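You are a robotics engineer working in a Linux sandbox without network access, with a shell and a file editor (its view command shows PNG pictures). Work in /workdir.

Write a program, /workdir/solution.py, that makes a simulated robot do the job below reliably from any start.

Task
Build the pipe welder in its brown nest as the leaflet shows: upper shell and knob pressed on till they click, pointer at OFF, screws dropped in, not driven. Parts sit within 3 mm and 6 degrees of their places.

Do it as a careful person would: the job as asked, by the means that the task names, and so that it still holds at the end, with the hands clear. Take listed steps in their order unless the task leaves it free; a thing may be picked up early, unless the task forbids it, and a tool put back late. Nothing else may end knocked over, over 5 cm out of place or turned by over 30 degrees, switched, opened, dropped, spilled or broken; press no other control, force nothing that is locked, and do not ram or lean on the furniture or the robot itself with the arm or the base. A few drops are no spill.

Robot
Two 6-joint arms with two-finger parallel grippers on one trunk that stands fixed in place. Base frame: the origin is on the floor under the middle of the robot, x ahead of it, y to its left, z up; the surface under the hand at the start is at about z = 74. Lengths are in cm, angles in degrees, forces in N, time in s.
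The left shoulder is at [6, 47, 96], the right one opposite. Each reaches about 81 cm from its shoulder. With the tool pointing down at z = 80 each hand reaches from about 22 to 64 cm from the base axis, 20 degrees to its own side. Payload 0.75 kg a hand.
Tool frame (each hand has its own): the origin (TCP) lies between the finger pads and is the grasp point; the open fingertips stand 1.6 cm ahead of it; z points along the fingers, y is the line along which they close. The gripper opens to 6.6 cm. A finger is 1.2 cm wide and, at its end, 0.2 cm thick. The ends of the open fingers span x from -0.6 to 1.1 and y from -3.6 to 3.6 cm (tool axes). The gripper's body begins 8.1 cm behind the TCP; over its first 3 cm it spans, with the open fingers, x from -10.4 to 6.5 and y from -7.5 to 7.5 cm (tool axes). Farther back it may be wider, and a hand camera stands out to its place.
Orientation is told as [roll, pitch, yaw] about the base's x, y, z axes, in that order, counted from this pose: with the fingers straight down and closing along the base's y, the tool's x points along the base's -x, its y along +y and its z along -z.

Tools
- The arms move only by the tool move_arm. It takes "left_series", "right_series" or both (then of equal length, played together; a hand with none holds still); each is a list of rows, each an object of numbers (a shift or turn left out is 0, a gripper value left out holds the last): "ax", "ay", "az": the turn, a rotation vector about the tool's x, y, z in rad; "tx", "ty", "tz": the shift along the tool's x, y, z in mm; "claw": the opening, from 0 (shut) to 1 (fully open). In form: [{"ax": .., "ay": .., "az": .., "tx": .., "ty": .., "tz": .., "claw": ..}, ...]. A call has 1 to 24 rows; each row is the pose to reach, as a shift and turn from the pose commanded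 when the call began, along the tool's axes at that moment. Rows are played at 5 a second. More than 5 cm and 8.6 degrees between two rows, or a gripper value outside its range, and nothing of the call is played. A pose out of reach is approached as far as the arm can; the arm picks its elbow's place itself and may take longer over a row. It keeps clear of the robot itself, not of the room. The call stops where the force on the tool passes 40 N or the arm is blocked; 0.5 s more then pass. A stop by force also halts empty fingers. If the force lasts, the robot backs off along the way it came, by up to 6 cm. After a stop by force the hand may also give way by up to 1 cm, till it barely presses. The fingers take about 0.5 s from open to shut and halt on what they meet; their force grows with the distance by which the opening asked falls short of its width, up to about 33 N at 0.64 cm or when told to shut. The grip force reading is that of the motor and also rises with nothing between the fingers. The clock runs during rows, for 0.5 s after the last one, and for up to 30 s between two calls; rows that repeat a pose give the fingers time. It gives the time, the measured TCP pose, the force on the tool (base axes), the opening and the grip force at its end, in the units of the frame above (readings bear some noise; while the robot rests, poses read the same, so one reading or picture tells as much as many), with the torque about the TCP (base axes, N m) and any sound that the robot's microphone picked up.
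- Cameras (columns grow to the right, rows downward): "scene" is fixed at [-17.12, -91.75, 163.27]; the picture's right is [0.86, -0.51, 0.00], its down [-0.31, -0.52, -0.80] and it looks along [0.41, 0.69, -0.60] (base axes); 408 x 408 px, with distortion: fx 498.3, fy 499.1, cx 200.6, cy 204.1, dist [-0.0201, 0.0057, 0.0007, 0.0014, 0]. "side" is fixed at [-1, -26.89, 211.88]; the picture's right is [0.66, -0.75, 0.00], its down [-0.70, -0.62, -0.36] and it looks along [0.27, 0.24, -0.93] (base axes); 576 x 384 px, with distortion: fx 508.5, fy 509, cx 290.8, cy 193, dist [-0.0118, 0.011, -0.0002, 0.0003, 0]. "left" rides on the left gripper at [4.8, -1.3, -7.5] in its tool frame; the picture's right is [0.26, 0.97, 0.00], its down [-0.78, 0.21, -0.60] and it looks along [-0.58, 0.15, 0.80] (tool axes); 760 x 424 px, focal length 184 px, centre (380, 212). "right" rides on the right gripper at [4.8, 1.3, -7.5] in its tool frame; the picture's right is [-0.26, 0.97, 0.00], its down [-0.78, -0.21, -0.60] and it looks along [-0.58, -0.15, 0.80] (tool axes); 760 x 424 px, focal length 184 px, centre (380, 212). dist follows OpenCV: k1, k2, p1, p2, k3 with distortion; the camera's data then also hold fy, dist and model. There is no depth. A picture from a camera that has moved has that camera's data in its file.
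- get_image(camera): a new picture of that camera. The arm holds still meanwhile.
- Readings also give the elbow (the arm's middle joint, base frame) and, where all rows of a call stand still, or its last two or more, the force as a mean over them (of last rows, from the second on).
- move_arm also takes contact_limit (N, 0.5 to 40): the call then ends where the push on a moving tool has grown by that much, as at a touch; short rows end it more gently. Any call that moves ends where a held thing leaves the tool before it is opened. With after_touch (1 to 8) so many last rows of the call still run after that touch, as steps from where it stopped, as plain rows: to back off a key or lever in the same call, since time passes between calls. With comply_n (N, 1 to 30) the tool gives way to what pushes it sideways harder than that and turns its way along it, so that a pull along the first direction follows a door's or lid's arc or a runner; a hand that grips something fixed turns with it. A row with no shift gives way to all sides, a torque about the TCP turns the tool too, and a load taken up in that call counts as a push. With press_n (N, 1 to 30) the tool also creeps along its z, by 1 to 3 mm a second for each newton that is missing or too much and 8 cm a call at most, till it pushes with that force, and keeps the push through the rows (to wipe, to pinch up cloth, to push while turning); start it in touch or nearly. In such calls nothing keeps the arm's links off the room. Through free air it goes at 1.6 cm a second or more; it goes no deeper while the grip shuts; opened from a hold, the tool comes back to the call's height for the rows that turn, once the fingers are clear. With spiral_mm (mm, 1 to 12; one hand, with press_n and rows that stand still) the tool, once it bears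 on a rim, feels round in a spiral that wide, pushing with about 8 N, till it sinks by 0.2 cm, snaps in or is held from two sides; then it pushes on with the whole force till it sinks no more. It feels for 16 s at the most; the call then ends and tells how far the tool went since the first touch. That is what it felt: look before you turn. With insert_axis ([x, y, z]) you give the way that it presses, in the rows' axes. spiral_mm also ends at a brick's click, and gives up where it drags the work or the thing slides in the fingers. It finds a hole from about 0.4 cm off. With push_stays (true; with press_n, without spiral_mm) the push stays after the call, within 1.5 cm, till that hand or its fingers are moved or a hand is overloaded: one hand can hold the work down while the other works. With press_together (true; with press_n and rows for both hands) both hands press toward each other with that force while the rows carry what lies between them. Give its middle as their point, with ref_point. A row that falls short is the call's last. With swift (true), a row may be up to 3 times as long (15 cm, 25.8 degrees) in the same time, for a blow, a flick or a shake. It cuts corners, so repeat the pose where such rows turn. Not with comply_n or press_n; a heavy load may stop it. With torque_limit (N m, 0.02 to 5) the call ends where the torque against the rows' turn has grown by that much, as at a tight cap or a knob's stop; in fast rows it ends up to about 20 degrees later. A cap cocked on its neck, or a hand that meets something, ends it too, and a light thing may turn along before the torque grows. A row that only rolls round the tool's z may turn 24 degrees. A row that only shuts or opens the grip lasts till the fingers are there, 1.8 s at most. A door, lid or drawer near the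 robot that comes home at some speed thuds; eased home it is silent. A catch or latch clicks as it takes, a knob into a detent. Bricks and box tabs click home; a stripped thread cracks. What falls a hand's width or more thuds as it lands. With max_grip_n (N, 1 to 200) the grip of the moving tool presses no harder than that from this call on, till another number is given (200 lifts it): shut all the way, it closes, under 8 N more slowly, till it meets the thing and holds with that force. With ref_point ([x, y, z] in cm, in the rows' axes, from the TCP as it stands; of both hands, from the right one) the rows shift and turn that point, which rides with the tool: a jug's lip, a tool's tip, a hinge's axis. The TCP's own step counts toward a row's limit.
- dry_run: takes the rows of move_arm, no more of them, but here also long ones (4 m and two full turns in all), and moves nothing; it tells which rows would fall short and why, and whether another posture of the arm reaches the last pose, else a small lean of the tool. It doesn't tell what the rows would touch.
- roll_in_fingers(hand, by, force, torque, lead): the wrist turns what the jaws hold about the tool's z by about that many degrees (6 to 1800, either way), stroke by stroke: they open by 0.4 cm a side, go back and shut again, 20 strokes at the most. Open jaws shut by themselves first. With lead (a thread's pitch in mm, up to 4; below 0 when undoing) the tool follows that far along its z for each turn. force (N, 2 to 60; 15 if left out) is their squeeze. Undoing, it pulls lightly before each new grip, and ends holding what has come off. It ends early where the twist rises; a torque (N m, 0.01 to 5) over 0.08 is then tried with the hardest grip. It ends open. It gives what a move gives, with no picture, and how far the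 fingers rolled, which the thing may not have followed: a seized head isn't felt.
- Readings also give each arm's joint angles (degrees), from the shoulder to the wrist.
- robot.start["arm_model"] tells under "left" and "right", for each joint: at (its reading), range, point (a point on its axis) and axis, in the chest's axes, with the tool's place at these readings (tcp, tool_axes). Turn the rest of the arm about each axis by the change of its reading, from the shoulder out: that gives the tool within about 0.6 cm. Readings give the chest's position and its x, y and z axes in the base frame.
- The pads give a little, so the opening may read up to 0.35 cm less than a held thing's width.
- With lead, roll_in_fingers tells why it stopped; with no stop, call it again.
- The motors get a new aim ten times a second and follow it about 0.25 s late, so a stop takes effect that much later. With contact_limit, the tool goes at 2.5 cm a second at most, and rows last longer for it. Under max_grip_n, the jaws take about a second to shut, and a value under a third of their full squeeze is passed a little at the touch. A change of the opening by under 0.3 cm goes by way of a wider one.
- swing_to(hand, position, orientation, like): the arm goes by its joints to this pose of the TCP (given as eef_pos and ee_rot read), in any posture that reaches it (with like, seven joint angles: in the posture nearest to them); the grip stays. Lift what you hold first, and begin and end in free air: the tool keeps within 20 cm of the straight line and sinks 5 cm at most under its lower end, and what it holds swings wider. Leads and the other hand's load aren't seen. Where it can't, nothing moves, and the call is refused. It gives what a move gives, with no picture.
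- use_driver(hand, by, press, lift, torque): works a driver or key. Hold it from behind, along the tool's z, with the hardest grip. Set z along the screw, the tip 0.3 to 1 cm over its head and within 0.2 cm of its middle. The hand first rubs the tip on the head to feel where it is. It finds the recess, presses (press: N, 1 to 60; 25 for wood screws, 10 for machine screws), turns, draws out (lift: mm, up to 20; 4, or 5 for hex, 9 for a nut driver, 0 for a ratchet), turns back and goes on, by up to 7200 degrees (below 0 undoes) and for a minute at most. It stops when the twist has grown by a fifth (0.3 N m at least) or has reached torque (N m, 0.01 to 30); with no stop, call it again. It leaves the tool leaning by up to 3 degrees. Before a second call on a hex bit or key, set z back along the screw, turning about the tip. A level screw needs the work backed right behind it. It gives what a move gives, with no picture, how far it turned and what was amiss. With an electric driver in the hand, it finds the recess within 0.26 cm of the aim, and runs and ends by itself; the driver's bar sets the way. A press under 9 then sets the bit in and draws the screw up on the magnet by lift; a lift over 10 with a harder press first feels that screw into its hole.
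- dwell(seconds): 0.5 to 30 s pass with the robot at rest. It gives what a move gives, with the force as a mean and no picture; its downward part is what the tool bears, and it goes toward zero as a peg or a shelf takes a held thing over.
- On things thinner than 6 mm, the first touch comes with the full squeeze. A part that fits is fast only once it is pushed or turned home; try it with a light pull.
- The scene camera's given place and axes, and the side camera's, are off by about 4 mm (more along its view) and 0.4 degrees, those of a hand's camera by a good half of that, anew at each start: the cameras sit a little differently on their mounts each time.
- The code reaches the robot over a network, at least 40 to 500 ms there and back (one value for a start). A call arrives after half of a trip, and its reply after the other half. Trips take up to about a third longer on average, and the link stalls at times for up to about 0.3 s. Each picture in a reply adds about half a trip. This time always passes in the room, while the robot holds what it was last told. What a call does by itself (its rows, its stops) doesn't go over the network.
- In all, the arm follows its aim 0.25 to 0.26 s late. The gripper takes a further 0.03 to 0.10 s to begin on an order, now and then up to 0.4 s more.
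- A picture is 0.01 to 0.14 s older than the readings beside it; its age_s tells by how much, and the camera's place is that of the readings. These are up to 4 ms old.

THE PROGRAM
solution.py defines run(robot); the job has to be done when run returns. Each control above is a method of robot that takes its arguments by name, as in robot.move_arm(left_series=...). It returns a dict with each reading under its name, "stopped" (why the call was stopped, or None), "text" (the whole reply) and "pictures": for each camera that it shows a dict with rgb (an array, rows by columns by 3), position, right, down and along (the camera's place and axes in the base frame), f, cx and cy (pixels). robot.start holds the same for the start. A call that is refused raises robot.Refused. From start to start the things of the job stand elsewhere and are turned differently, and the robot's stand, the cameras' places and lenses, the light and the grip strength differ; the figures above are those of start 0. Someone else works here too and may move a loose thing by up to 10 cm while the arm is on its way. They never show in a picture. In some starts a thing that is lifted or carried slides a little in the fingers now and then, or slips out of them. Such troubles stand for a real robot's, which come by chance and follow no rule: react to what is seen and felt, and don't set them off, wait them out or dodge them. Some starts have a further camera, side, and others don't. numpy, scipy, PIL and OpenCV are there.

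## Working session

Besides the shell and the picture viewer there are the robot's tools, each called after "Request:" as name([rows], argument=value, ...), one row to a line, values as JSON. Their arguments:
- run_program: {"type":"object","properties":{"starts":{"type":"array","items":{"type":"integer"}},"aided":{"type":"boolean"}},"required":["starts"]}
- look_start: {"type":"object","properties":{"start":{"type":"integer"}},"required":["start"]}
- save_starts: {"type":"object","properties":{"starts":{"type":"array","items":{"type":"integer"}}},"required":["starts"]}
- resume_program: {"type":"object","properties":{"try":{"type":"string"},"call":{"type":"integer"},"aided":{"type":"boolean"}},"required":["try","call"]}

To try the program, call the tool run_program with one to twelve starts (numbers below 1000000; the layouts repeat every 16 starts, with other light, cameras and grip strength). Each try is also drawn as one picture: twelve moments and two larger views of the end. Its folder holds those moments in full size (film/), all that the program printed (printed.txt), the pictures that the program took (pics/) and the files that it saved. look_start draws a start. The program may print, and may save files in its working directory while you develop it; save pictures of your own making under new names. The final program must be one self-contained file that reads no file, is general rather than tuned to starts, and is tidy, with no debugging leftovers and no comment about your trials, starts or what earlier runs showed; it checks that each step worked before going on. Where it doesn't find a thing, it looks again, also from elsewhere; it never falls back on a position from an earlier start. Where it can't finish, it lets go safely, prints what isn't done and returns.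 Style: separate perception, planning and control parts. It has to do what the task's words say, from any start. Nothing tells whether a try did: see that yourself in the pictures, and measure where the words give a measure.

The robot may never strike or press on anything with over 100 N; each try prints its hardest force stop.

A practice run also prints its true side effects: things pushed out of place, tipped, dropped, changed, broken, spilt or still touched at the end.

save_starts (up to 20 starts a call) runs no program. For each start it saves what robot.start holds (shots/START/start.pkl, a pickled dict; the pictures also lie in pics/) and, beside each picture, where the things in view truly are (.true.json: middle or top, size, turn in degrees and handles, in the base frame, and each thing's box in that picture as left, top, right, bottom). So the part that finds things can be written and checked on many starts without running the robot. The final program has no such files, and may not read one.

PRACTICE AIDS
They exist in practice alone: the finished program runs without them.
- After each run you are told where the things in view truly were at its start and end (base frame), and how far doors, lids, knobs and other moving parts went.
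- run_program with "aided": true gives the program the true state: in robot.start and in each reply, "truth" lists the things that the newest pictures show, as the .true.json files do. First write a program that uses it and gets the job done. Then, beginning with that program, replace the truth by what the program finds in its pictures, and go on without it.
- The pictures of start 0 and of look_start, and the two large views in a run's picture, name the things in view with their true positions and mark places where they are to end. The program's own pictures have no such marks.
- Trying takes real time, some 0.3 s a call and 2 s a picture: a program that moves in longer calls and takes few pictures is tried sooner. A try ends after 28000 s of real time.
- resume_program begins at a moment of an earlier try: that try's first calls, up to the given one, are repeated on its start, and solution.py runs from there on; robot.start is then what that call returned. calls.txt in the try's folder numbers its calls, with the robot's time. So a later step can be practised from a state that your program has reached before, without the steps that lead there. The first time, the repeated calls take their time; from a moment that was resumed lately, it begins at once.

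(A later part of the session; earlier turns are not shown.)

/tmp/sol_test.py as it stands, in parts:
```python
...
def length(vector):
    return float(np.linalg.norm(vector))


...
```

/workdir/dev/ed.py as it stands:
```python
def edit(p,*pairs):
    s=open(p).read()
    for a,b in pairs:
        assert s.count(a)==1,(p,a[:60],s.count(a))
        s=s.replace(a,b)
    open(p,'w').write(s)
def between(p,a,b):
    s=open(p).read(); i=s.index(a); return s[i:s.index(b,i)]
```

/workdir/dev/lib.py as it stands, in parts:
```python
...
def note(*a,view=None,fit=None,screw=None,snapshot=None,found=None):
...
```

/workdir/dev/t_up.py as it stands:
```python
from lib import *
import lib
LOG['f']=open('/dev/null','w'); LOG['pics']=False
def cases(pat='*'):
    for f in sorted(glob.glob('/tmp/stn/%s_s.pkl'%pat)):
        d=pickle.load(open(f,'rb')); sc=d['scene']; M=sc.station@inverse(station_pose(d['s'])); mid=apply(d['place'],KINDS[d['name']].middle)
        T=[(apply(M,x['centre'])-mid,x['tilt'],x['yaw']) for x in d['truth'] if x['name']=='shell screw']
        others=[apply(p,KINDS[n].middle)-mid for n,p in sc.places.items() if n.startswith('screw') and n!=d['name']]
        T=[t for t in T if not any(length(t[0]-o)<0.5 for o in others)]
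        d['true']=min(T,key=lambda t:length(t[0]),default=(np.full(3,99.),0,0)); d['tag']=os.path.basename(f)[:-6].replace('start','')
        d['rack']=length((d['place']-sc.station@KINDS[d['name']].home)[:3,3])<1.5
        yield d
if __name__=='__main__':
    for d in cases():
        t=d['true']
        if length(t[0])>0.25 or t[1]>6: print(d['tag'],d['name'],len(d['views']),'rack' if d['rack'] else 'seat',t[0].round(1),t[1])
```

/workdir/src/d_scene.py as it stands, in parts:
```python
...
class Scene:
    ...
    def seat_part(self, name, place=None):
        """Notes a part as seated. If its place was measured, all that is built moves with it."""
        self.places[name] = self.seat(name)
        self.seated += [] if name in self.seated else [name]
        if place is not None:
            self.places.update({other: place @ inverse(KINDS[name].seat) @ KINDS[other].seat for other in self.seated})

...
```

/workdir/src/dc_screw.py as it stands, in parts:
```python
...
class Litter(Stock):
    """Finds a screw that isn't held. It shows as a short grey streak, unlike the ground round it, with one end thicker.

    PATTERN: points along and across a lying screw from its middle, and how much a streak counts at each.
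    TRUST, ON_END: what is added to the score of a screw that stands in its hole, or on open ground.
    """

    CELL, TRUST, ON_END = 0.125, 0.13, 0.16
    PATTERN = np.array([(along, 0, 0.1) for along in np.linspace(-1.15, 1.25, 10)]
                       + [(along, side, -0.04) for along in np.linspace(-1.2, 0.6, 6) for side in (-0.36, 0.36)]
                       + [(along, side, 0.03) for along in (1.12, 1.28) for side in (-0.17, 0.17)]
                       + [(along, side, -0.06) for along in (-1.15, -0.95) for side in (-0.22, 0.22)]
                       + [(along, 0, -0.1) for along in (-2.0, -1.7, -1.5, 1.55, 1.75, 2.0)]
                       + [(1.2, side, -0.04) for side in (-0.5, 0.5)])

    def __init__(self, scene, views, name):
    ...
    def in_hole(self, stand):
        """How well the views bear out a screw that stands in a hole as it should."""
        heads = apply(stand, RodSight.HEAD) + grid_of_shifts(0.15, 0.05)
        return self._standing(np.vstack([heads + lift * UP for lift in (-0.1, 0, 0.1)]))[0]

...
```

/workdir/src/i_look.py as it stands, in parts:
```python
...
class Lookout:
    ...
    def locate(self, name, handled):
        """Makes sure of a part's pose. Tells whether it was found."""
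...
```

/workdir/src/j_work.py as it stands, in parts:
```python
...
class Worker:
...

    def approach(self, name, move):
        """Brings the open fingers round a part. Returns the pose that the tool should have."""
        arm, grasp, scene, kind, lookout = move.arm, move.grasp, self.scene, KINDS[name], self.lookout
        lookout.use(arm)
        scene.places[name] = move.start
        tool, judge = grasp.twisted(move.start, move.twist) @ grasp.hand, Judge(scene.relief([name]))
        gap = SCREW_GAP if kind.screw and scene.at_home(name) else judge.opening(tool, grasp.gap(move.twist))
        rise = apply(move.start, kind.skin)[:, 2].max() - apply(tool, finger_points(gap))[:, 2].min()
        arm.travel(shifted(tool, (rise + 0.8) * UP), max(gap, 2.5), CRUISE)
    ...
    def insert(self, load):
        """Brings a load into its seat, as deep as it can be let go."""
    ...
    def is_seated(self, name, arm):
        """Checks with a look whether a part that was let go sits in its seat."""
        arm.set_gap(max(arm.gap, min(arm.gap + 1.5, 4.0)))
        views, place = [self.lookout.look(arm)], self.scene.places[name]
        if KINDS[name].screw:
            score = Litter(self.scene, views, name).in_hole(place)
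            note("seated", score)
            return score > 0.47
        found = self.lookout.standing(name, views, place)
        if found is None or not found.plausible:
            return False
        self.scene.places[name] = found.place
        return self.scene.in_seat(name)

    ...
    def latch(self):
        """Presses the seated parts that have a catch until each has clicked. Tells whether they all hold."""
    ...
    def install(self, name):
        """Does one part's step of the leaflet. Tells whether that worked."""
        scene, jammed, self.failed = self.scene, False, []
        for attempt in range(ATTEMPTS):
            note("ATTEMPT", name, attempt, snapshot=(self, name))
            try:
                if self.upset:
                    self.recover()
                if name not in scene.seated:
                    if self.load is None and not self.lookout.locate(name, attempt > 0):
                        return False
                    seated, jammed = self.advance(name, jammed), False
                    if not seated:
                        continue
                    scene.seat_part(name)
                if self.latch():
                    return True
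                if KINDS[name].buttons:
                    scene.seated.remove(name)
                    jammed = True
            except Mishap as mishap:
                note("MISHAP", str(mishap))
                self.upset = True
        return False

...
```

```bash
cd /workdir; cat /tmp/cl5.py; time python /tmp/cl5.py | tail -40; sed -n 296,312p src/j_work.py
```

```text
import sys; sys.path.insert(0,'/workdir/dev')
from lib import *
rows_=[]
for run in sorted(glob.glob('/workdir/runs/03[01234]_start*')):
    run=run.split('/')[-1]; s=int(run.split('start')[1]); last={}; M=inverse(station_pose(s)); prev=None; n=-1
    if not os.path.exists('/workdir/runs/%s/replies.pkl'%run): continue
    for k,kw,o in replies(run):
        if o is None: continue
        n+=1
        t=o.get('truth'); t=t['things'] if isinstance(t,dict) else t or []
        S=[np.r_[apply(M,x['centre']),x['yaw']+90] for x in t if x['name']=='shell screw']
        if k=='move_arm':
            h='left' if 'left_series' in kw else 'right'; rows=kw[h+'_series']; c=rows[-1].get('claw'); g=o[h+'_finger_gap']
            T=M@tool_of(o,h); tip=apply(T,TIP)
            if c is not None and len(rows)==1 and c*6.6<0.4 and prev and S and abs(tip[1]-13.5)<1.5 and abs(tip[0])<8.5 and tip[2]<4.2 and (last.get(h,0)>0.52 or 'max_grip_n' in kw):
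                a=min(prev,key=lambda p:length(p[:3]-tip)); b=min(S,key=lambda p:length(p[:3]-a[:3])); home=np.array([round(a[0]/3.5)*3.5,13.52,1.76])
                if length((a[:3]-home)[:2])<0.12:
                    th=np.degrees(np.arctan2(T[1,1],T[0,1])); hit=length((b[:3]-home)[:2])>0.2
                    rows_.append((th,c*6.6,hit,a[3],b[3],g,int(run[:3]),s,n,tool_lean(T)))
                    if hit: print(run,n,h,'th %.0f'%wrap(th,180),'asked %.2f'%(c*6.6),(b[:3]-home).round(2),'yaw',a[3],'->',b[3],'rel60 %.0f -> %.0f'%(wrap(th-a[3],60),wrap(th-b[3],60)),'gap',g)
            last[h]=g
        prev=S or prev
A=np.array(rows_); np.save('/tmp/cl5.npy',A)
for P in (30,45,60,90):
    r=np.abs((A[:,0]-A[:,4]+P/2)%P-P/2); print('after, period',P,np.histogram(r,6,(0,P/2))[0])
r=np.abs((A[:,0]-A[:,3]+30)%60-30); turned=np.abs((A[:,4]-A[:,3]+180)%360-180); dg=np.abs(np.abs((A[:,0]+90)%180-90)-45)<6
for lo in range(0,30,4):
    m=(r>=lo)&(r<lo+4); print(lo,'diag %d/%d'%(A[m&dg,2].sum(),(m&dg).sum()),'other %d/%d'%(A[m&~dg,2].sum(),(m&~dg).sum()),'turned',np.percentile(turned[m],[50,90]) if m.any() else '','gap',np.median(A[m,5]) if m.any() else '')
031_start44 231 right th 42 asked 0.20 [ 0.2  -0.22  0.14] yaw 0.0 -> -26.0 rel60 -18 -> 8 gap 0.45
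031_start53 358 left th -42 asked 0.20 [0.2  0.18 0.04] yaw 0.0 -> 28.0 rel60 18 -> -10 gap 0.29
031_start55 281 left th -44 asked 0.18 [-0.2  -0.12  0.04] yaw 0.0 -> 28.0 rel60 16 -> -12 gap 0.5
032_start58 663 left th -48 asked 0.19 [-0.1  -0.22  0.04] yaw 0.0 -> 30.0 rel60 12 -> -18 gap 0.49
032_start61 839 left th -49 asked 0.20 [-0.2  -0.22  0.04] yaw 0.0 -> 29.0 rel60 11 -> -18 gap 0.5
033_start70 31 left th -19 asked 0.08 [0.2  0.18 0.04] yaw 0.0 -> -25.0 rel60 -19 -> 6 gap 0.43
033_start72 228 right th -15 asked 0.08 [-0.1  -0.22  0.04] yaw -1.0 -> -25.0 rel60 -14 -> 10 gap 0.46
033_start74 36 left th -48 asked 0.08 [-0.3  -0.22  0.04] yaw 0.0 -> 25.0 rel60 12 -> -13 gap 0.43
033_start74 162 right th 41 asked 0.20 [ 0.2  -0.22  0.14] yaw -3.0 -> -26.0 rel60 -16 -> 7 gap 0.49
033_start74 215 right th 41 asked 0.20 [ 0.3  -0.12  0.04] yaw -29.0 -> 0.0 rel60 10 -> -19 gap 0.49
033_start76 52 right th 27 asked 0.08 [-0.1   0.18  0.04] yaw 16.0 -> 31.0 rel60 11 -> -4 gap 0.38
033_start76 173 right th 42 asked 0.33 [ 0.4  -0.22  0.04] yaw 0.0 -> -33.0 rel60 -18 -> 15 gap 0.42
033_start77 223 left th -49 asked 0.13 [-0.1  -0.22  0.04] yaw 0.0 -> 30.0 rel60 11 -> -19 gap 0.48
033_start78 28 right th 39 asked 0.08 [ 0.2  -0.12  0.04] yaw 0.0 -> -26.0 rel60 -21 -> 5 gap 0.53
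033_start78 173 left th -44 asked 0.20 [0.2  0.18 0.14] yaw 0.0 -> 33.0 rel60 16 -> -17 gap 0.21
034_start83 493 left th -20 asked 0.20 [-0.1  -0.22  0.14] yaw 0.0 -> -27.0 rel60 -20 -> 7 gap 0.47
034_start90 208 left th -48 asked 0.20 [0.4  0.18 0.04] yaw 0.0 -> 26.0 rel60 12 -> -14 gap 0.21
after, period 30 [1068  454  189  129  100   50]
after, period 45 [523 167 188 460 452 200]
after, period 60 [1351  216   74   76  102  171]
after, period 90 [584  97  76 576 551 106]
0 diag 0/566 other 0/552 turned [0. 1.] gap 0.44
4 diag 0/140 other 0/118 turned [0. 1.] gap 0.44
8 diag 4/75 other 1/52 turned [ 0. 18.] gap 0.44
12 diag 4/48 other 1/46 turned [13. 22.] gap 0.44
16 diag 4/57 other 2/34 turned [ 3. 20.] gap 0.45
20 diag 1/15 other 0/94 turned [ 0.  14.6] gap 0.48
24 diag 0/17 other 0/80 turned [0.  1.4] gap 0.49
28 diag 0/23 other 0/73 turned [0. 1.] gap 0.49

    def target(self, load):
        """The load's goal in the scene. Its own goal also allows for the arm's error."""
        return (self.scene.seat(load.name) if load.move.to_seat else load.move.goal) @ load.twist

    def is_reachable(self, load):
        """Whether the hand can bring a load to its goal, the way that it now sits in the fingers."""
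        arm, tool = load.arm, load.tool_at(0)
        if not arm.chain.reaches(arm.chain.forward(arm.calibration.joints(tool)), 0.3):
            return False
        if angle_between(load.held, inverse(load.move.grasp.hand)) < 4:
            return True
        judge = Judge(self.scene.relief([load.name]))
        return judge.relief.room(apply(tool, BODY_POINTS), 0.2) > 0 and judge.fingers_room(tool, arm.gap, 0.0) > -0.5

    def carry(self, load, height):
        """Brings a load over its goal, or over one that looks alike if it has turned in the fingers."""
real	0m3.453s
user	0m2.375s
sys	0m0.898s
```

```bash
cd /workdir; grep -h "seated" runs/03[124]_*/log.txt | awk '{print $NF}' | sort -n | tr '\n' ' '; echo; cat src/i_look.py
```

```text
0.04 0.06 0.44 0.48 0.54 0.55 0.55 0.56 0.62 0.65 0.65 
# ======================================================================================
# The job: looking round
# ======================================================================================

CRUISE = BENCH_Z + 8.0
PARKED = {"left": flat_pose(28, 45, 100, -5) @ DOWN, "right": flat_pose(28, -45, 100, 5) @ DOWN}
OUTER_SIDE = {"left": -1, "right": 1}
ROUNDS = {"left": [(-12, -11), (-27, -11), (-42, -11), (-42, 3), (-28, 10), (-13, 8)],
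          "right": [(5, -11), (20, -11), (35, -11), (35, 3), (20, 3), (4, 3), (4, 15), (19, 16), (35, 15), (31, 26)]}


class Lookout:
    """Takes the hands' cameras round, and keeps the scene up to date."""

    def __init__(self, robot):
        self.robot, self.sounds = robot, []
        self.arms = [Arm(robot, side, self.sounds) for side in ("left", "right")]
        self.scene, self.active = None, None

    def use(self, arm):
        """Parks the other arm."""
        for other in self.arms:
            if other is not arm and self.active is not arm:
                self.park(other)
        self.active = arm

    def park(self, arm):
        if length((arm.tool - PARKED[arm.side])[:3, 3]) > 4:
            arm.travel(PARKED[arm.side], cruise=CRUISE + 3)

    def look(self, arm, load=None):
        """A view from a hand's camera, placed by the station."""
        picture, view = arm.look()
        if load is None and arm.camera.mount_views < 4 and arm.gap > 1:
            arm.camera.learn_mount(picture, arm.gap)
            view = arm.camera.view(picture, arm.gap)
        view.bare = view.hidden
        if load is not None:
            view.cover(load.kind.shape.moved(view.tool @ load.held), 5)
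        scene = self.scene
        others = join([BENCH_TOP.moved(scene.station)] + scene.solids([load.name] if load else []))
        fit = arm.camera.locate(view, STATION, scene.station, others)
        view.placed = fit.support > 0.4
        note("look", arm.side, "%.2f" % fit.support, fit.count, difference(arm.calibration.tool(view.joints), view.tool))
        return view

    def visit(self, arm, point, distance, slope=0.14, spun=0.0, gap=FULL_GAP):
        """A list with the view of a point from a distance; it is empty if the arm can't get there."""
        tool = Judge(self.scene.relief()).vantage(arm, point, distance, slope, spun, gap)
        if tool is None:
            return []
        self.use(arm)
        arm.travel(tool, gap, CRUISE)
        return [self.look(arm)]

    def find_station(self):
        """Finds the station with the fixed cameras, or else with those of the hands."""
        pictures = self.robot.start["pictures"]
        fixed = [camera for camera in pictures if camera not in OUTER_SIDE]
        station, match = find_station([pictures[camera] for camera in fixed])
        if match < 0.25:
            for arm in self.arms:
                self.park(arm)
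            station, match = find_station([self.robot.get_image(camera=camera)["pictures"][camera] for camera in pictures])
        if match < 0.15:
            raise Mishap("the nest isn't in sight")
        self.scene = Scene(station)

    def calibrate(self, arm):
        """Shows a hand's camera the station from several sides."""
        side = OUTER_SIDE[arm.side]
        arm.camera.learn_mount(self.robot.start["pictures"][arm.side], arm.gap)
        for attempt in range(3):
            views = []
            for x, y, distance, spun, gap in ((9, 0, 28, 0, FULL_GAP), (9, -2, 21, 50, 4), (18, 0, 18, -50, 2.5),
                                              (9, 2, 17, -100 * side, 1.5)):
                point = apply(self.scene.station, [side * x, y - 3 * attempt, 1])
                views += self.visit(arm, point, distance, spun=spun + 20 * attempt, gap=gap)
            if sum(view.placed for view in views) >= 3:
                return views
            arm.calibration.forget()
        raise Mishap("the %s camera doesn't make out the station" % arm.side)

    def make_round(self, arm, points):
        return [view for x, y in points
                for view in self.visit(arm, apply(self.scene.station, [x, y, 1]), 21, spun=25 * OUTER_SIDE[arm.side])]

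    def prepare(self):
        """Finds the station, the leaflet and the parts."""
        self.find_station()
        views = []
        for arm in self.arms:
            views += self.calibrate(arm) + self.make_round(arm, ROUNDS[arm.side][:6])
        self.scene.leaflet = find_leaflet(views, self.scene.station)
        views += self.make_round(self.arms[1], ROUNDS["right"][6:])
        self.take_stock(views, self.scene.loose())

    def take_stock(self, views, names, near=None, reach=0.0):
        found = Stock(self.scene, views, names).take(names, near, reach) if views else {}
        for name, finding in found.items():
            note("found", name, "sc %.1f q %.2f sup %.2f" % (finding.score, finding.quality, finding.fit.support), apply(inverse(self.scene.station), apply(finding.place, KINDS[name].middle)), "yaw %.0f lean %.0f" % (yaw_of(finding.place), lean_of(finding.place)), fit=finding.fit)
            self.scene.places[name] = finding.place
        return found

    def arms_near(self, point):
        """Both arms, the handier one first."""
        return sorted(self.arms, key=lambda arm: length(point - arm.chain.shoulder) - 8 * (arm is self.active))

    def inspect(self, name):
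        """Looks closely at where a part was last seen. Tells whether it is there."""
        scene, kind, point = self.scene, KINDS[name], self.scene.middle(name)
        views = []
        for arm in self.arms_near(point):
            for spun in () if views else sorted((-45, 45), key=lambda angle: abs(angle - arm.joints[5])):
                views += self.visit(arm, point, 19 if kind.big else 14, 0.3 if kind.big else 0.5, spun)
        if not views:
            return False
        if kind.screw:
            return self.find_in(name, views, point, 2.5)
        standing = next((self.standing(name, views, place) for place in scene.stands(name)
                         if length(apply(place, kind.middle) - point) < 3), None)
        names = [other for other in LOOK_ALIKE if other in scene.loose()] if name in LOOK_ALIKE else [name]
        found = Stock(scene, views, names).assign(names, point, 0.6 * kind.radius + 1, name)
        for other, finding in found.items():
            note("close", other, "sc %.1f q %.2f sup %.2f" % (finding.score, finding.quality, finding.fit.support), difference(scene.places.get(other, pose()), finding.place), "lean %.0f" % lean_of(finding.place), fit=finding.fit)
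            scene.places[other] = finding.place
        if standing and standing.plausible and (name not in found or standing.fit.support > 0.7 * found[name].fit.support):
            scene.places[name] = standing.place
            return True
        return name in found

    def find_in(self, name, views, near=None, reach=np.inf):
        """Looks for a loose part in some views, within reach of a point. Tells whether it was found."""
        scene = self.scene
        if not KINDS[name].screw:
            names = [other for other in scene.loose()
                     if near is None or other not in scene.places or length(scene.middle(other) - near) < reach]
            return name in self.take_stock(views, names, near, reach)
        place = Litter(scene, views, name).find(scene.station[:3, 3] if near is None else near, reach)
        if place is not None:
            scene.places[name] = place
        return place is not None

    def search(self, name, near):
        """Looks for a part round a point, then all over the bench. Tells whether it was found."""
        self.scene.places.pop(name, None)
        if near is not None:
            x, y, _ = apply(inverse(self.scene.station), near)
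            points = [(x, y)] + [(np.clip(x + dx, -48, 40), np.clip(y + dy, -13, 26)) for dx, dy in circle(0, 0, 8, 4)]
            if self.find_in(name, self.make_round(self.arms_near(near)[0], points), near, 16):
                return True
        return self.find_in(name, [view for arm in self.arms for view in self.make_round(arm, ROUNDS[arm.side])])

    def locate(self, name, handled):
        """Makes sure of a part's pose. Tells whether it was found."""
        scene, kind = self.scene, KINDS[name]
        if not handled and scene.at_home(name):
            return True
        near = scene.middle(name) if name in scene.places else None
        if near is not None and self.inspect(name):
            return True
        for place in scene.stands(name) if handled else ():
            if near is None or length(apply(place, kind.middle) - near) > 3:
                scene.places[name] = place
                if self.inspect(name):
                    return True
        return any(self.search(name, point) and self.inspect(name) for point in (near, None))

    def measure(self, name, views, place, shift, turning, expected=None):
        """The fit of a part near a pose, give or take a shift and a turn."""
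        kind = KINDS[name]
        middle = apply(place, kind.middle)
        prior = carried(belief(shift, turning), place[:3, 3] - middle)
        reach = int(np.clip(np.max(shift) * 25, 4, 10))
        fit = Fit(views, kind.shape, place, prior, self.scene.backdrop([name], middle), (reach, max(3, reach // 2), 3, 2),
                  3.0 if kind.big else 2.0, expected)
        note("measure", name, "%.2f" % fit.support, fit.count, difference(place, fit.place), fit=fit)
        return fit

    def spot(self, name, views, place):
        """What some views show round a pose of a part, set against all else that is there."""
        kind, scene = KINDS[name], self.scene
        ground = Relief(scene.station, [(BENCH_TOP + STATION).moved(scene.station)] + scene.solids([name]))
        middle = apply(place, kind.middle)
        return Spot(middle, [Evidence(view, ground) for view in views], ground, scene.backdrop([name], middle),
                    kind.radius + 0.3)

    def standing(self, name, views, place):
        """The finding of a part in or over one of its stands, or None if the views don't show that place."""
        spot = self.spot(name, views, place)
        found = spot.standing(name, place) if spot.patches else None
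        note("standing", name, *(["sc %.1f q %.2f sup %.2f" % (found.score, found.quality, found.fit.support), difference(place, found.place), found.plausible] if found else []), fit=found and found.fit)
        return found

    def shows(self, name, view, place):
        """How well a view's colours bear out a part in a pose, from -1 to 1."""
        spot = self.spot(name, [view], place)
        if not spot.patches:
            return 0.0
        explained, _, area = spot.best_shift(KINDS[name], place, np.zeros((1, 3)), 1500, spot.backdrop)
        note("shows", name, "%.2f of %.1f" % (explained / max(area, 0.1), area))
        return explained / max(area, 0.1)

    def find_shell(self, view):
        """Refines the place of what is built so far, by the shell that shows most. It has some play in its nest."""
        scene = self.scene
        name = "upper shell" if "upper shell" in scene.seated else "lower shell"
        fit = self.measure(name, [view], scene.places[name], [0.08, 0.08, 0.04], [0.15, 0.15, 0.7],
                           scene.seat("lower shell") @ KINDS[name].seat)
        if fit.support > 0.25:
            scene.seat_part(name, fit.place)
```

```bash
cd /workdir; grep -H "seated" runs/034_*/log.txt | head -20; grep -h "upright" runs/034_*/log.txt | cut -c1-150 | head -60; ls dev; cat dev/t_up3.py
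```

```text
runs/034_start80/log.txt:432 c260 seated 0.06 
runs/034_start80/log.txt:535 c325 seated 0.56 
runs/034_start80/log.txt:689 c425 seated 0.65 
runs/034_start83/log.txt:282 c212 seated 0.48 
runs/034_start83/log.txt:494 c385 seated 0.54 
runs/034_start83/log.txt:602 c482 seated 0.55 
runs/034_start86/log.txt:393 c265 seated 0.62 
runs/034_start86/log.txt:622 c399 seated 0.04 
runs/034_start86/log.txt:689 c445 seated 0.65 
runs/034_start89/log.txt:263 c168 seated 0.55 
runs/034_start89/log.txt:492 c321 seated 0.44 
200 c112 upright [0.06 0.11 -0.01] [-7.00 13.52 1.76] 0.00 
238 c132 upright [0.10 0.08 -0.01] [-9.38 13.50 1.78] 0.00 
278 c160 upright [0.12] [-10.62 12.12 1.38] 0.00 
291 c165 upright [0.11 0.08 -0.05] [-9.50 13.50 1.78] 0.00 
304 c170 upright [0.13 0.11 0.00] [-10.62 12.12 1.38] 0.00 
352 c200 upright [0.16 0.50 0.31] [3.00 0.14 4.24] 0.02 
441 c264 upright [0.07 0.19 0.02] [3.06 0.17 4.23] 0.04 
452 c268 upright [-0.04 0.08 -0.02] [-3.50 13.52 1.76] 0.00 
465 c278 upright [0.33 0.16 -0.00 0.04 -0.02] [-12.00 1.50 2.38] 0.00 
476 c282 upright [0.19] [-4.62 -1.38 2.38] 0.00 
578 c354 upright [-0.04] [-0.88 3.25 2.38] 0.00 
633 c385 upright [0.08] [29.62 -2.75 1.38] 0.00 
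726 c448 upright [0.87 0.36 0.58] [3.12 13.88 3.06] 0.00 
185 c120 upright [-0.02 0.21 0.23] [3.48 -0.29 4.50] 0.00 
311 c233 upright [0.13] [0.12 0.38 2.38] 0.00 
366 c267 upright [0.17] [-21.50 -3.88 1.38] 0.00 
524 c406 upright [0.26 0.71 0.52] [3.50 13.52 1.76] 0.00 
643 c511 upright [0.48 0.36 0.54] [6.70 13.42 2.21] 0.00 
668 c529 upright [0.56 0.32 0.56] [6.70 13.42 2.21] 0.00 
725 c565 upright [0.14 0.25 0.06] [13.52 3.41 4.23] 0.04 
734 c569 upright [0.08 0.22 0.14] [13.52 3.41 4.23] 0.04 
743 c573 upright [-0.12 0.08 0.00] [7.00 13.52 1.76] 0.00 
755 c583 upright [0.34 0.17 0.02 0.07 -0.04] [28.50 8.00 3.37] 0.00 
765 c587 upright [0.19] [13.00 -3.25 2.38] 0.00 
176 c109 upright [-0.02] [2.63 4.00 6.21] 0.00 
185 c113 upright [0.07 0.13 0.32] [5.65 -5.81 4.70] 0.00 
194 c117 upright [-0.02 0.11 -0.02] [3.50 13.52 1.76] 0.00 
208 c127 upright [0.28 0.22 0.06 0.05 -0.03] [14.88 2.00 6.11] 0.00 
218 c131 upright [0.26] [-0.12 0.88 2.38] 0.00 
244 c142 upright [0.20] [-0.25 0.00 2.38] 0.00 
304 c186 upright [0.22] [-31.50 -3.88 1.38] 0.00 
431 c287 upright [-0.03 0.10 0.01] [7.00 13.52 1.76] 0.00 
439 c291 upright [0.11 0.17 0.06] [13.51 3.38 4.26] 0.02 
449 c295 upright [0.02 0.12 -0.02] [7.00 13.52 1.76] 0.00 
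462 c300 upright [0.01 0.12 -0.03] [7.00 13.52 1.76] 0.00 
474 c305 upright [0.00 0.10 -0.03] [7.00 13.52 1.76] 0.00 
487 c310 upright [0.01 0.10 -0.03] [7.00 13.52 1.76] 0.00 
500 c315 upright [0.00 0.11 -0.03] [7.00 13.52 1.76] 0.00 
551 c344 upright [0.14 0.15 0.13] [3.49 4.95 4.24] 0.02 
631 c403 upright [0.17 0.23 0.35] [3.63 4.32 4.49] 0.00 
723 c469 upright [0.06] [2.13 4.75 6.22] 0.00 
736 c474 upright [0.05 0.18 0.01] [3.16 0.23 4.25] 0.05 
746 c478 upright [-0.16 0.07 -0.05] [-3.50 13.52 1.76] 0.00 
759 c488 upright [0.29 0.16 0.01 0.10 -0.02] [11.00 0.75 3.49] 0.00 
771 c492 upright [0.02] [5.25 9.88 1.38] 0.00 
223 c134 upright [0.30 0.76 0.60] [7.00 13.52 1.76] 0.00 
298 c193 upright [0.17 0.18 0.15] [3.62 4.93 4.22] 0.03 
307 c197 upright [0.11 0.20 0.09] [3.62 4.93 4.22] 0.03 
317 c201 upright [0.14 0.11 0.11] [-6.62 13.75 3.06] 0.00 
331 c211 upright [0.31 0.15 0.07 0.06 -0.03] [16.25 6.25 2.38] 0.00 
342 c215 upright [0.15] [-1.75 7.50 2.38] 0.00 
375 c234 upright [0.18] [-1.75 7.50 2.38] 0.00 
436 c276 upright [0.05] [20.00 -2.00 1.38] 0.00 
501 c325 upright [0.29 0.62 0.46] [3.63 4.94 4.24] 0.02 
535 c348 upright [0.14] [0.25 3.00 2.38] 0.00 
547 c353 upright [0.29] [0.25 4.38 2.38] 0.00 
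557 c357 upright [0.39 0.25 0.03] [1.38 0.62 6.10] 0.00 
578 c372 upright [0.30 0.23 0.07] [0.38 2.88 2.38] 0.00 
589 c376 upright [-0.07 0.10 0.01] [-3.50 13.52 1.76] 0.00 
601 c386 upright [0.38 0.18 0.01 0.05 0.04] [3.50 13.25 3.06] 0.00 
__pycache__
an1.py
an2.py
an3.py
an4.py
an5.py
base.py
big.pkl
c_close.py
c_stand.py
crops.py
d_st.py
dump_checks.py
dumps.py
ed.py
f_big.py
f_finger.py
f_fric.py
f_joint.py
f_kin.py
f_kin2.py
f_kin3.py
f_lower.py
f_small.py
f_station.py
f_station2.py
f_station3.py
f_upper.py
finger.pkl
fits.py
fitter.py
joint.pkl
lg.py
lib.py
lower.pkl
mkviews.py
mosaic.py
o1.py
o2.py
o3.py
o4.py
picks.py
picks2.py
picks3.py
pv.py
rd.py
replay.py
rs.py
rs2.py
s2.py
scanposes.py
sheet.py
small.pkl
sol_close.py
sol_close2.py
sol_drop.py
sol_exp.py
sol_full.py
sol_scr.py
sol_steer.py
st.py
st2.py
st3.py
st4.py
station.pkl
summ.py
t1.py
t2.py
t25.py
t25b.py
t_col.py
t_edge.py
t_end.py
t_ev.py
t_fake.py
t_false.py
t_gain.py
t_head.py
t_held.py
t_held2.py
t_held3.py
t_held4.py
t_insp.py
t_keep.py
t_knob.py
t_lag.py
t_lag2.py
t_lie.py
t_lie2.py
t_lie3.py
t_mem.py
t_oor.py
t_plan.py
t_pz.py
t_pz2.py
t_red.py
t_rel.py
t_rel2.py
t_ride.py
t_rod.py
t_rod2.py
t_rod3.py
t_rod4.py
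t_rod5.py
t_screw.py
t_seat.py
t_stand.py
t_stem.py
t_stiff.py
t_stock.py
t_up.py
t_up2.py
t_up3.py
tr.py
truepose.pkl
from t_up import *
bad=0
for d in cases(sys.argv[1] if len(sys.argv)>1 else '*'):
    t=d['true']; sc=d['scene']; t0=time.time(); L=Litter(sc,d['views'],d['name']); mid=apply(d['place'],[0,0,1.36])
    p=L.find(mid,2.5); s=L.in_hole(d['place']); ok=length(t[0])<0.25 and t[1]<7
    if p is None: r='None'; good=length(t[0][:2])>2.5
    else:
        e=apply(p,[0,0,1.36])-mid; r='%s %d'%(e.round(1),lean_of(p)); good=length(e-t[0])<0.33 and abs(lean_of(p)-t[1])<15
    if not good or (len(d['views'])==1 and (s>0.47)!=ok) or not ok and p is not None: print('   ' if good else 'BAD',d['tag'],len(d['views']),'R' if d['rack'] else 'S',t[0].round(1),t[1],'->',r,'in %.2f'%s,'%.1fs'%(time.time()-t0))
```

```bash
cd /workdir/dev; cat > t_up4.py <<'EOF'
from t_up import *
G=[];B=[]
for d in cases(sys.argv[1]):
    if len(d['views'])!=1 or d['rack']: continue
    t=d['true']; sc=d['scene']; L=Litter(sc,d['views'],d['name']); s=L.in_hole(d['place']); ok=length(t[0])<0.25 and t[1]<7
    (G if ok else B).append(round(float(s),2))
print(len(G),sorted(G)); print(len(B),sorted(B))
EOF
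time timeout 300 python t_up4.py '03*'; cat t_up.py | head -30
```

```text
94 [0.0, 0.4, 0.41, 0.5, 0.51, 0.51, 0.51, 0.52, 0.52, 0.52, 0.52, 0.53, 0.53, 0.53, 0.53, 0.53, 0.54, 0.54, 0.54, 0.54, 0.54, 0.54, 0.54, 0.54, 0.54, 0.54, 0.54, 0.55, 0.55, 0.55, 0.55, 0.55, 0.55, 0.55, 0.55, 0.55, 0.55, 0.56, 0.56, 0.56, 0.56, 0.56, 0.56, 0.56, 0.56, 0.56, 0.56, 0.56, 0.56, 0.56, 0.56, 0.56, 0.56, 0.56, 0.56, 0.56, 0.56, 0.56, 0.56, 0.57, 0.57, 0.57, 0.57, 0.57, 0.57, 0.57, 0.57, 0.57, 0.57, 0.57, 0.57, 0.57, 0.57, 0.57, 0.57, 0.57, 0.57, 0.57, 0.57, 0.57, 0.57, 0.58, 0.59, 0.61, 0.62, 0.62, 0.63, 0.64, 0.64, 0.64, 0.64, 0.64, 0.64, 0.66]
2 [0.28, 0.39]
from lib import *
import lib
LOG['f']=open('/dev/null','w'); LOG['pics']=False
def cases(pat='*'):
    for f in sorted(glob.glob('/tmp/stn/%s_s.pkl'%pat)):
        d=pickle.load(open(f,'rb')); sc=d['scene']; M=sc.station@inverse(station_pose(d['s'])); mid=apply(d['place'],KINDS[d['name']].middle)
        T=[(apply(M,x['centre'])-mid,x['tilt'],x['yaw']) for x in d['truth'] if x['name']=='shell screw']
        others=[apply(p,KINDS[n].middle)-mid for n,p in sc.places.items() if n.startswith('screw') and n!=d['name']]
        T=[t for t in T if not any(length(t[0]-o)<0.5 for o in others)]
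        d['true']=min(T,key=lambda t:length(t[0]),default=(np.full(3,99.),0,0)); d['tag']=os.path.basename(f)[:-6].replace('start','')
        d['rack']=length((d['place']-sc.station@KINDS[d['name']].home)[:3,3])<1.5
        yield d
if __name__=='__main__':
    for d in cases():
        t=d['true']
        if length(t[0])>0.25 or t[1]>6: print(d['tag'],d['name'],len(d['views']),'rack' if d['rack'] else 'seat',t[0].round(1),t[1])
real	0m35.834s
user	0m34.770s
sys	0m0.468s
```

```bash
cd /workdir; cat > /tmp/e2.py <<'EOF'
import sys; sys.path.insert(0,'/workdir/dev')
from ed import edit
edit('/workdir/src/j_work.py',
('return score > 0.47','return score > 0.5'),
('''                note("MISHAP", str(mishap))
''','''                note("MISHAP", str(mishap))
                self.report("setback, %s" % mishap)
'''),
('''    def approach(self, name, move):''','''    def report(self, news):
        print("%4.0f s: %s" % (max(arm.clock for arm in self.arms), news))

    def approach(self, name, move):'''),
('''                    if not seated:
                        continue
                    scene.seat_part(name)
                if self.latch():
                    return True
''','''                    if not seated:
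                        self.report("the %s isn't in its seat yet" % name)
                        continue
                    scene.seat_part(name)
                if self.latch():
                    self.report("the %s is in" % name)
                    return True
'''),
('''                    if self.load is None and not self.lookout.locate(name, attempt > 0):
                        return False
''','''                    if self.load is None and not self.lookout.locate(name, attempt > 0):
                        self.report("the %s is nowhere to be seen" % name)
                        return False
'''),
('''                if KINDS[name].buttons:
                    scene.seated.remove(name)
''','''                self.report("a catch hasn't clicked")
                if KINDS[name].buttons:
                    scene.seated.remove(name)
'''))
edit('/workdir/src/dc_screw.py',('0.125, 0.13, 0.16','0.125, 0.13, 0.14'))
EOF
python /tmp/e2.py; cat src/g_arm.py; python build.py /tmp/b.py
```

```text
FULL_GAP = 6.6
TIP = np.array([TIP_X, 0.0, TIP_Z])


class Mishap(Exception):
    """A step can't go on as planned."""


class Arm:
    """Moves a hand to true poses, allowing for the sag and the friction of its joints.

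    droop: how far a load draws the hand down. trim: how far past a goal it has to aim at the place where it is.
    """

    def __init__(self, robot, side, sounds):
        self.robot, self.side, self.sounds = robot, side, sounds
        self.chain = Chain(robot.start["arm_model"][side], robot.start["chest position"])
        self.calibration = Calibration(self.chain)
        self._take(robot.start)
        self.camera = HandCamera(robot.start["pictures"][side], self.read_pose, self.calibration)
        self.heading = np.zeros(6)
        self.droop, self.trim = 0.0, np.zeros(3)
        self.aim, self.aim_lost = self._command(self.joints, self.heading), True

    def _take(self, reply):
        angles = Rotation.from_euler("xyz", reply[self.side + "_ee_rot"], degrees=True)
        self.read_pose = pose(reply[self.side + "_eef_pos"], angles.as_matrix()) @ DOWN
        self.joints = self.chain.solve(self.read_pose)
        self.gap = reply[self.side + "_finger_gap"]
        self.force, self.grip = np.array(reply[self.side + "_contact_force"]), reply[self.side + "_grip_force"]
        self.reply = reply
        self.sounds += re.findall("snap|pop", str(reply.get("heard", "")))

    @property
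    def tool(self):
        return self.calibration.tool(self.joints)

    def _slack(self, joints):
        """How far each joint sags from its command, and how far friction holds it to either side of that."""
        tool, points, _ = self.chain.frames(joints)
        outward = about_z(np.radians(joints[0]))[:, 0]
        elbow, wrist, hand = (np.array([points[2], points[3], tool[:3, 3]]) - points[0]) @ outward / 50
        sag = np.array([0, 0.38 * elbow + 0.66 * wrist + 0.33 * hand, 1.0 * (wrist - elbow) + 0.2 * (hand - elbow),
                        0, 0.6 * (hand - wrist) - 0.12, 0])
        return sag, np.array([0.17, 0.3, 0.25, 0.15, 0.28, 0.2]) + 0.45 * np.abs(sag)

    def _command(self, joints, heading):
        """The pose to command so that joints moving with a heading (-1 to 1 each) come to these angles."""
        sag, friction = self._slack(joints)
        return shifted(self.chain.forward(joints - sag + heading * friction), self.droop * UP)

    def _send(self, aims, gap=None, **options):
        """Plays commanded poses."""
        steps, last = [], self.aim
        for aim in aims:
            count = int(max(length(aim[:3, 3] - last[:3, 3]) / 4.8, angle_between(last, aim) / 8.3)) + 1
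            steps += [blend(last, aim, (k + 1) / count) for k in range(count)]
            last = aim
        for first in range(0, len(steps), 24):
            rows = []
            for aim in steps[first:first + 24]:
                step = inverse(self.aim) @ aim
                rows.append(dict(zip(("tx", "ty", "tz", "ax", "ay", "az"),
                                     np.r_[10 * step[:3, 3], spin_vector(step)].tolist())))
                if gap is not None:
                    rows[-1]["claw"] = float(np.clip(gap / FULL_GAP, 0, 1))
            try:
                self._take(self.robot.move_arm(**{self.side + "_series": rows}, **options))
            except self.robot.Refused as refusal:
                raise Mishap(str(refusal)) from None
            self.aim = aim
            self.aim_lost |= "out of reach" in self.reply["text"]
            if self.reply["stopped"]:
                self.heading, self.droop, self.trim = np.zeros(6), 0.0, np.zeros(3)
                self.aim, self.aim_lost = self.read_pose, True
                raise Mishap(self.reply["stopped"])
        if "out of reach" in self.reply["text"]:
            reached = self._command(self.joints, np.zeros(6))
            if length(reached[:3, 3] - self.aim[:3, 3]) > 1.2:
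                self.aim = reached

    def _follow(self, path, gap=None, **options):
        """Leads the joints through a list of angles."""
        aims, last = [], self.joints
        for joints in path:
            self.heading = np.clip(self.heading + (joints - last) / 0.15, -1, 1)
            aims.append(self._command(joints, self.heading))
            last = joints
        self._send(aims, gap, **options)

    def _line(self, start, end, step):
        """The joints along a straight line of the tool; it slows down toward its end."""
        count = int(max(length(end[:3, 3] - start[:3, 3]) / step, angle_between(start, end) / 6)) + 1
        shares = np.r_[np.arange(1, count), count - 0.35, count] / count
        return [self.calibration.joints(blend(start, end, share)) for share in shares]

    def glide(self, *tools, step=2.0, gap=None, **options):
        """Moves in straight lines through tool poses, by about step cm in a row."""
        path, last = [], self.tool
        for tool in tools:
            path += self._line(last, tool, step)
            last = tool
        self._follow(path, gap, **options)

    def _swing(self, start, end):
        """The joints along the way that turns them all evenly."""
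        samples = [self.chain.forward(start + (end - start) * share) for share in np.linspace(0, 1, 9)]
        count = int(sum(max(length(b[:3, 3] - a[:3, 3]) / 4.0, angle_between(a, b) / 7.5)
                        for a, b in zip(samples, samples[1:]))) + 1
        return [start + (end - start) * share for share in np.r_[0.4, np.arange(1, count), count - 0.35, count] / count]

    def travel(self, tool, gap=None, cruise=0.0):
        """Moves through free air to a tool pose, crossing over with the fingertips no lower than a height."""
        if self.aim_lost:
            self.find_aim()
        self.droop, self.trim = 0.0, np.zeros(3)
        start = self.tool
        rise, over = (shifted(end, max(0.0, cruise - apply(end, TIP)[2]) * UP) for end in (start, tool))
        path = self._line(start, rise, 2.5)[:-2] + [self.calibration.joints(rise)]
        path += self._swing(path[-1], self.calibration.joints(over))
        if over[2, 3] > tool[2, 3] + 0.01:
            path += self._line(over, tool, 2.5)
        self._follow(path, gap)
        droop = tool[2, 3] - self.tool[2, 3]
        if self.aim_lost:
            self.find_aim()
        elif droop > 0.2:
            self.droop = min(droop, 1.0)

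    def find_aim(self):
        """Gives the arm a known command again. The hand has to be in free air."""
        aim = self._command(self.joints, np.zeros(6))
        angles = Rotation.from_matrix((aim @ DOWN)[:3, :3]).as_euler("xyz", degrees=True)
        try:
            self._take(self.robot.swing_to(hand=self.side, position=aim[:3, 3].tolist(), orientation=angles.tolist(),
                                           like=self.reply[self.side + "_joint angles"]))
            self.aim, self.aim_lost = aim, False
        except self.robot.Refused:
            pass

    def push(self, *shifts, gap=None, **options):
        """Shifts the command as it stands by each of some vectors in turn, one in a row."""
        self._send([shifted(self.aim, shift) for shift in shifts], gap, **options)

    def _swept(self, shift, point):
        """The command that shifts a point of the tool: sideways by the wrist alone, up or down by the arm."""
        wrist = apply(self.aim, [0, 0, -self.chain.hand])
        lever = apply(self.aim, point) - wrist
        return pose(wrist + shift * UP, spin(np.cross(UP, shift) / lever[2])) @ pose(-wrist) @ self.aim

    def sweep(self, *shifts):
        """Takes the fingertips to each of some offsets in turn."""
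        self._send([self._swept(shift, TIP) for shift in shifts])

    def lead(self, point, goal, stride, force, loose=0.0):
        """Takes a point of the tool straight up or down to a goal in short steps, steering it back onto that line.

        It stops where a force resists it, and isn't steered over the last stretch, as long as loose.
        Returns where the point last was without that force.
        """
        free, waits = apply(self.tool, point), 0
        sign = np.sign(goal[2] - free[2])
        for step in range(16):
            miss = goal - apply(self.tool, point)
            if -sign * self.force[2] > force or sign * miss[2] < 0.06:
                break
            free, steered = goal - miss, sign * miss[2] - loose
            aside = miss * [1, 1, 0] * (steered > 0)
            if length(aside) > (0.09 if steered < 0.25 else 0.22) and waits < 4:
                waits += 1
            else:
                aside = aside + sign * (stride * UP - 0.04 * self.axes_at(self.tool)[0] * (steered > 0))
            self._send([self._swept(aside, point)])
        return free

    def rise(self, height, gap=None):
        """Lifts the hand straight up, gently at first."""
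        start = self.tool
        lifts = [lift for lift in (0.15, 0.35, 0.6, 1.0, 1.6, 2.4, 3.5, 5.0, 7.0) if lift < height] + [height]
        self._follow([self.calibration.joints(shifted(start, lift * UP)) for lift in lifts], gap)

    def sink(self, depth, step=0.12):
        """Lowers the command of a hand that last moved down."""
        count = int(abs(depth) / step) + 1
        self.push(*[-UP * depth * (k + 1) / count for k in range(count)])

    def relax(self):
        """Stops pressing on what the hand touches, and creeping on, without lifting it."""
        eased = self._command(self.joints, np.zeros(6))
        share = min(1.0, (0.6 + 0.055 * max(self.force[2], 0)) / max(eased[2, 3] - self.aim[2, 3], 0.1))
        self.heading = self.heading * (1 - share)
        self._send([blend(self.aim, eased, share)])

    def axes_at(self, tool):
        """Outward from the shoulder, sideways and up, as rows."""
        return about_z(np.radians(self.chain.bearing(tool[:3, 3]))).T

    def home_in(self, tool, point=TIP, across=0.08, along=0.12, tries=4, gap=None, clear=0.0):
        """Brings a point of the tool to its place in a pose, always arriving from the same side.

        clear lengthens the straight way down. Returns what is left of the way.
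        """
        outward, sideways, _ = self.axes_at(tool)
        side = sideways * (-1 if self.side == "right" else 1)
        for attempt in range(tries):
            goal = shifted(tool, self.trim)
            run_up = shifted(goal, (0.9 + clear) * UP - 0.35 * outward + 0.35 * side)
            path = self._line(self.tool, run_up, 1.5)[:-1]
            path[-1] = self.calibration.joints(run_up)
            path += [self.calibration.joints(shifted(goal, lift * UP + short * (side - outward)))
                     for lift, short in ((0.8 + clear, 0.1), (0.65 + clear, 0), (0.35 + clear / 3, 0), (0.12, 0), (0, 0))]
            self._follow(path, gap)
            miss = apply(tool, point) - apply(self.tool, point)
            if self.force[2] > 5.5:
                self.trim = self.trim + max(miss[2], 0.15) * UP
            elif length(miss[:2]) < across and abs(miss[2]) < along:
                break
            else:
                self.trim = self.trim + np.clip(miss, -1, 1) / (1 + 0.55 * attempt)
        return miss

    def set_gap(self, gap, **options):
        self._send([self.aim], gap, **options)

    def close(self, gap, gently):
        """Grips. A gentle start lets the part settle between the fingers."""
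        for options in [{"max_grip_n": 7}, {"max_grip_n": 200}] if gently else [{}]:
            self.set_gap(gap, **options)

    def look(self):
        """A view from the hand's camera."""
        reply = self.robot.get_image(camera=self.side)
        self.sounds += re.findall("snap|pop", str(reply.get("heard", "")))
        picture = reply["pictures"][self.side]
        return picture, self.camera.view(picture, self.gap)
unused local convex_pieces first
unused local main_colours areas
unused local plate edge
unused local station_shape pin
unused local station_shape holder
unused local shell_wall end
unused local shell_wall axis
unused local shell_wall repeats
unused local shell_wall cut
unused local lower_shell_shape boss
unused local lower_shell_shape post
unused local alike flip
unused local __init__ tolerance
unused local loose kind
unused local genexpr rim
unused local __init__ dimmest
unused local __init__ ring
unused local pointed marks
unused local chart where
unused local _colours pixels
unused local _askew head
unused local in_hole heads
unused local lead step
unused local rise start
unused local finger_points inner
unused local finger_points outer
unused local grasps_of costs
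unused local grasps_of opening
unused local grasps_of step
unused local lower step
unused local approach step
unused local carry attempt
unused local feel_round toward
unused local feel_round middle
unused local try_entry attempt
unused local push_home wiggle
unused local press step
unused local withdraw attempt
undefined set() unused {'wrap', 'run'}
long [(186, 127), (472, 122), (493, 121), (964, 124), (987, 124), (1025, 121), (1042, 125), (1052, 122), (1254, 128), (1369, 122), (1471, 121), (1705, 123), (1926, 122), (1981, 121), (2030, 126), (2161, 121), (2245, 122), (2310, 123), (2371, 123), (2419, 122), (2504, 121), (2620, 122), (2704, 121), (2789, 122)]
3086 lines
```

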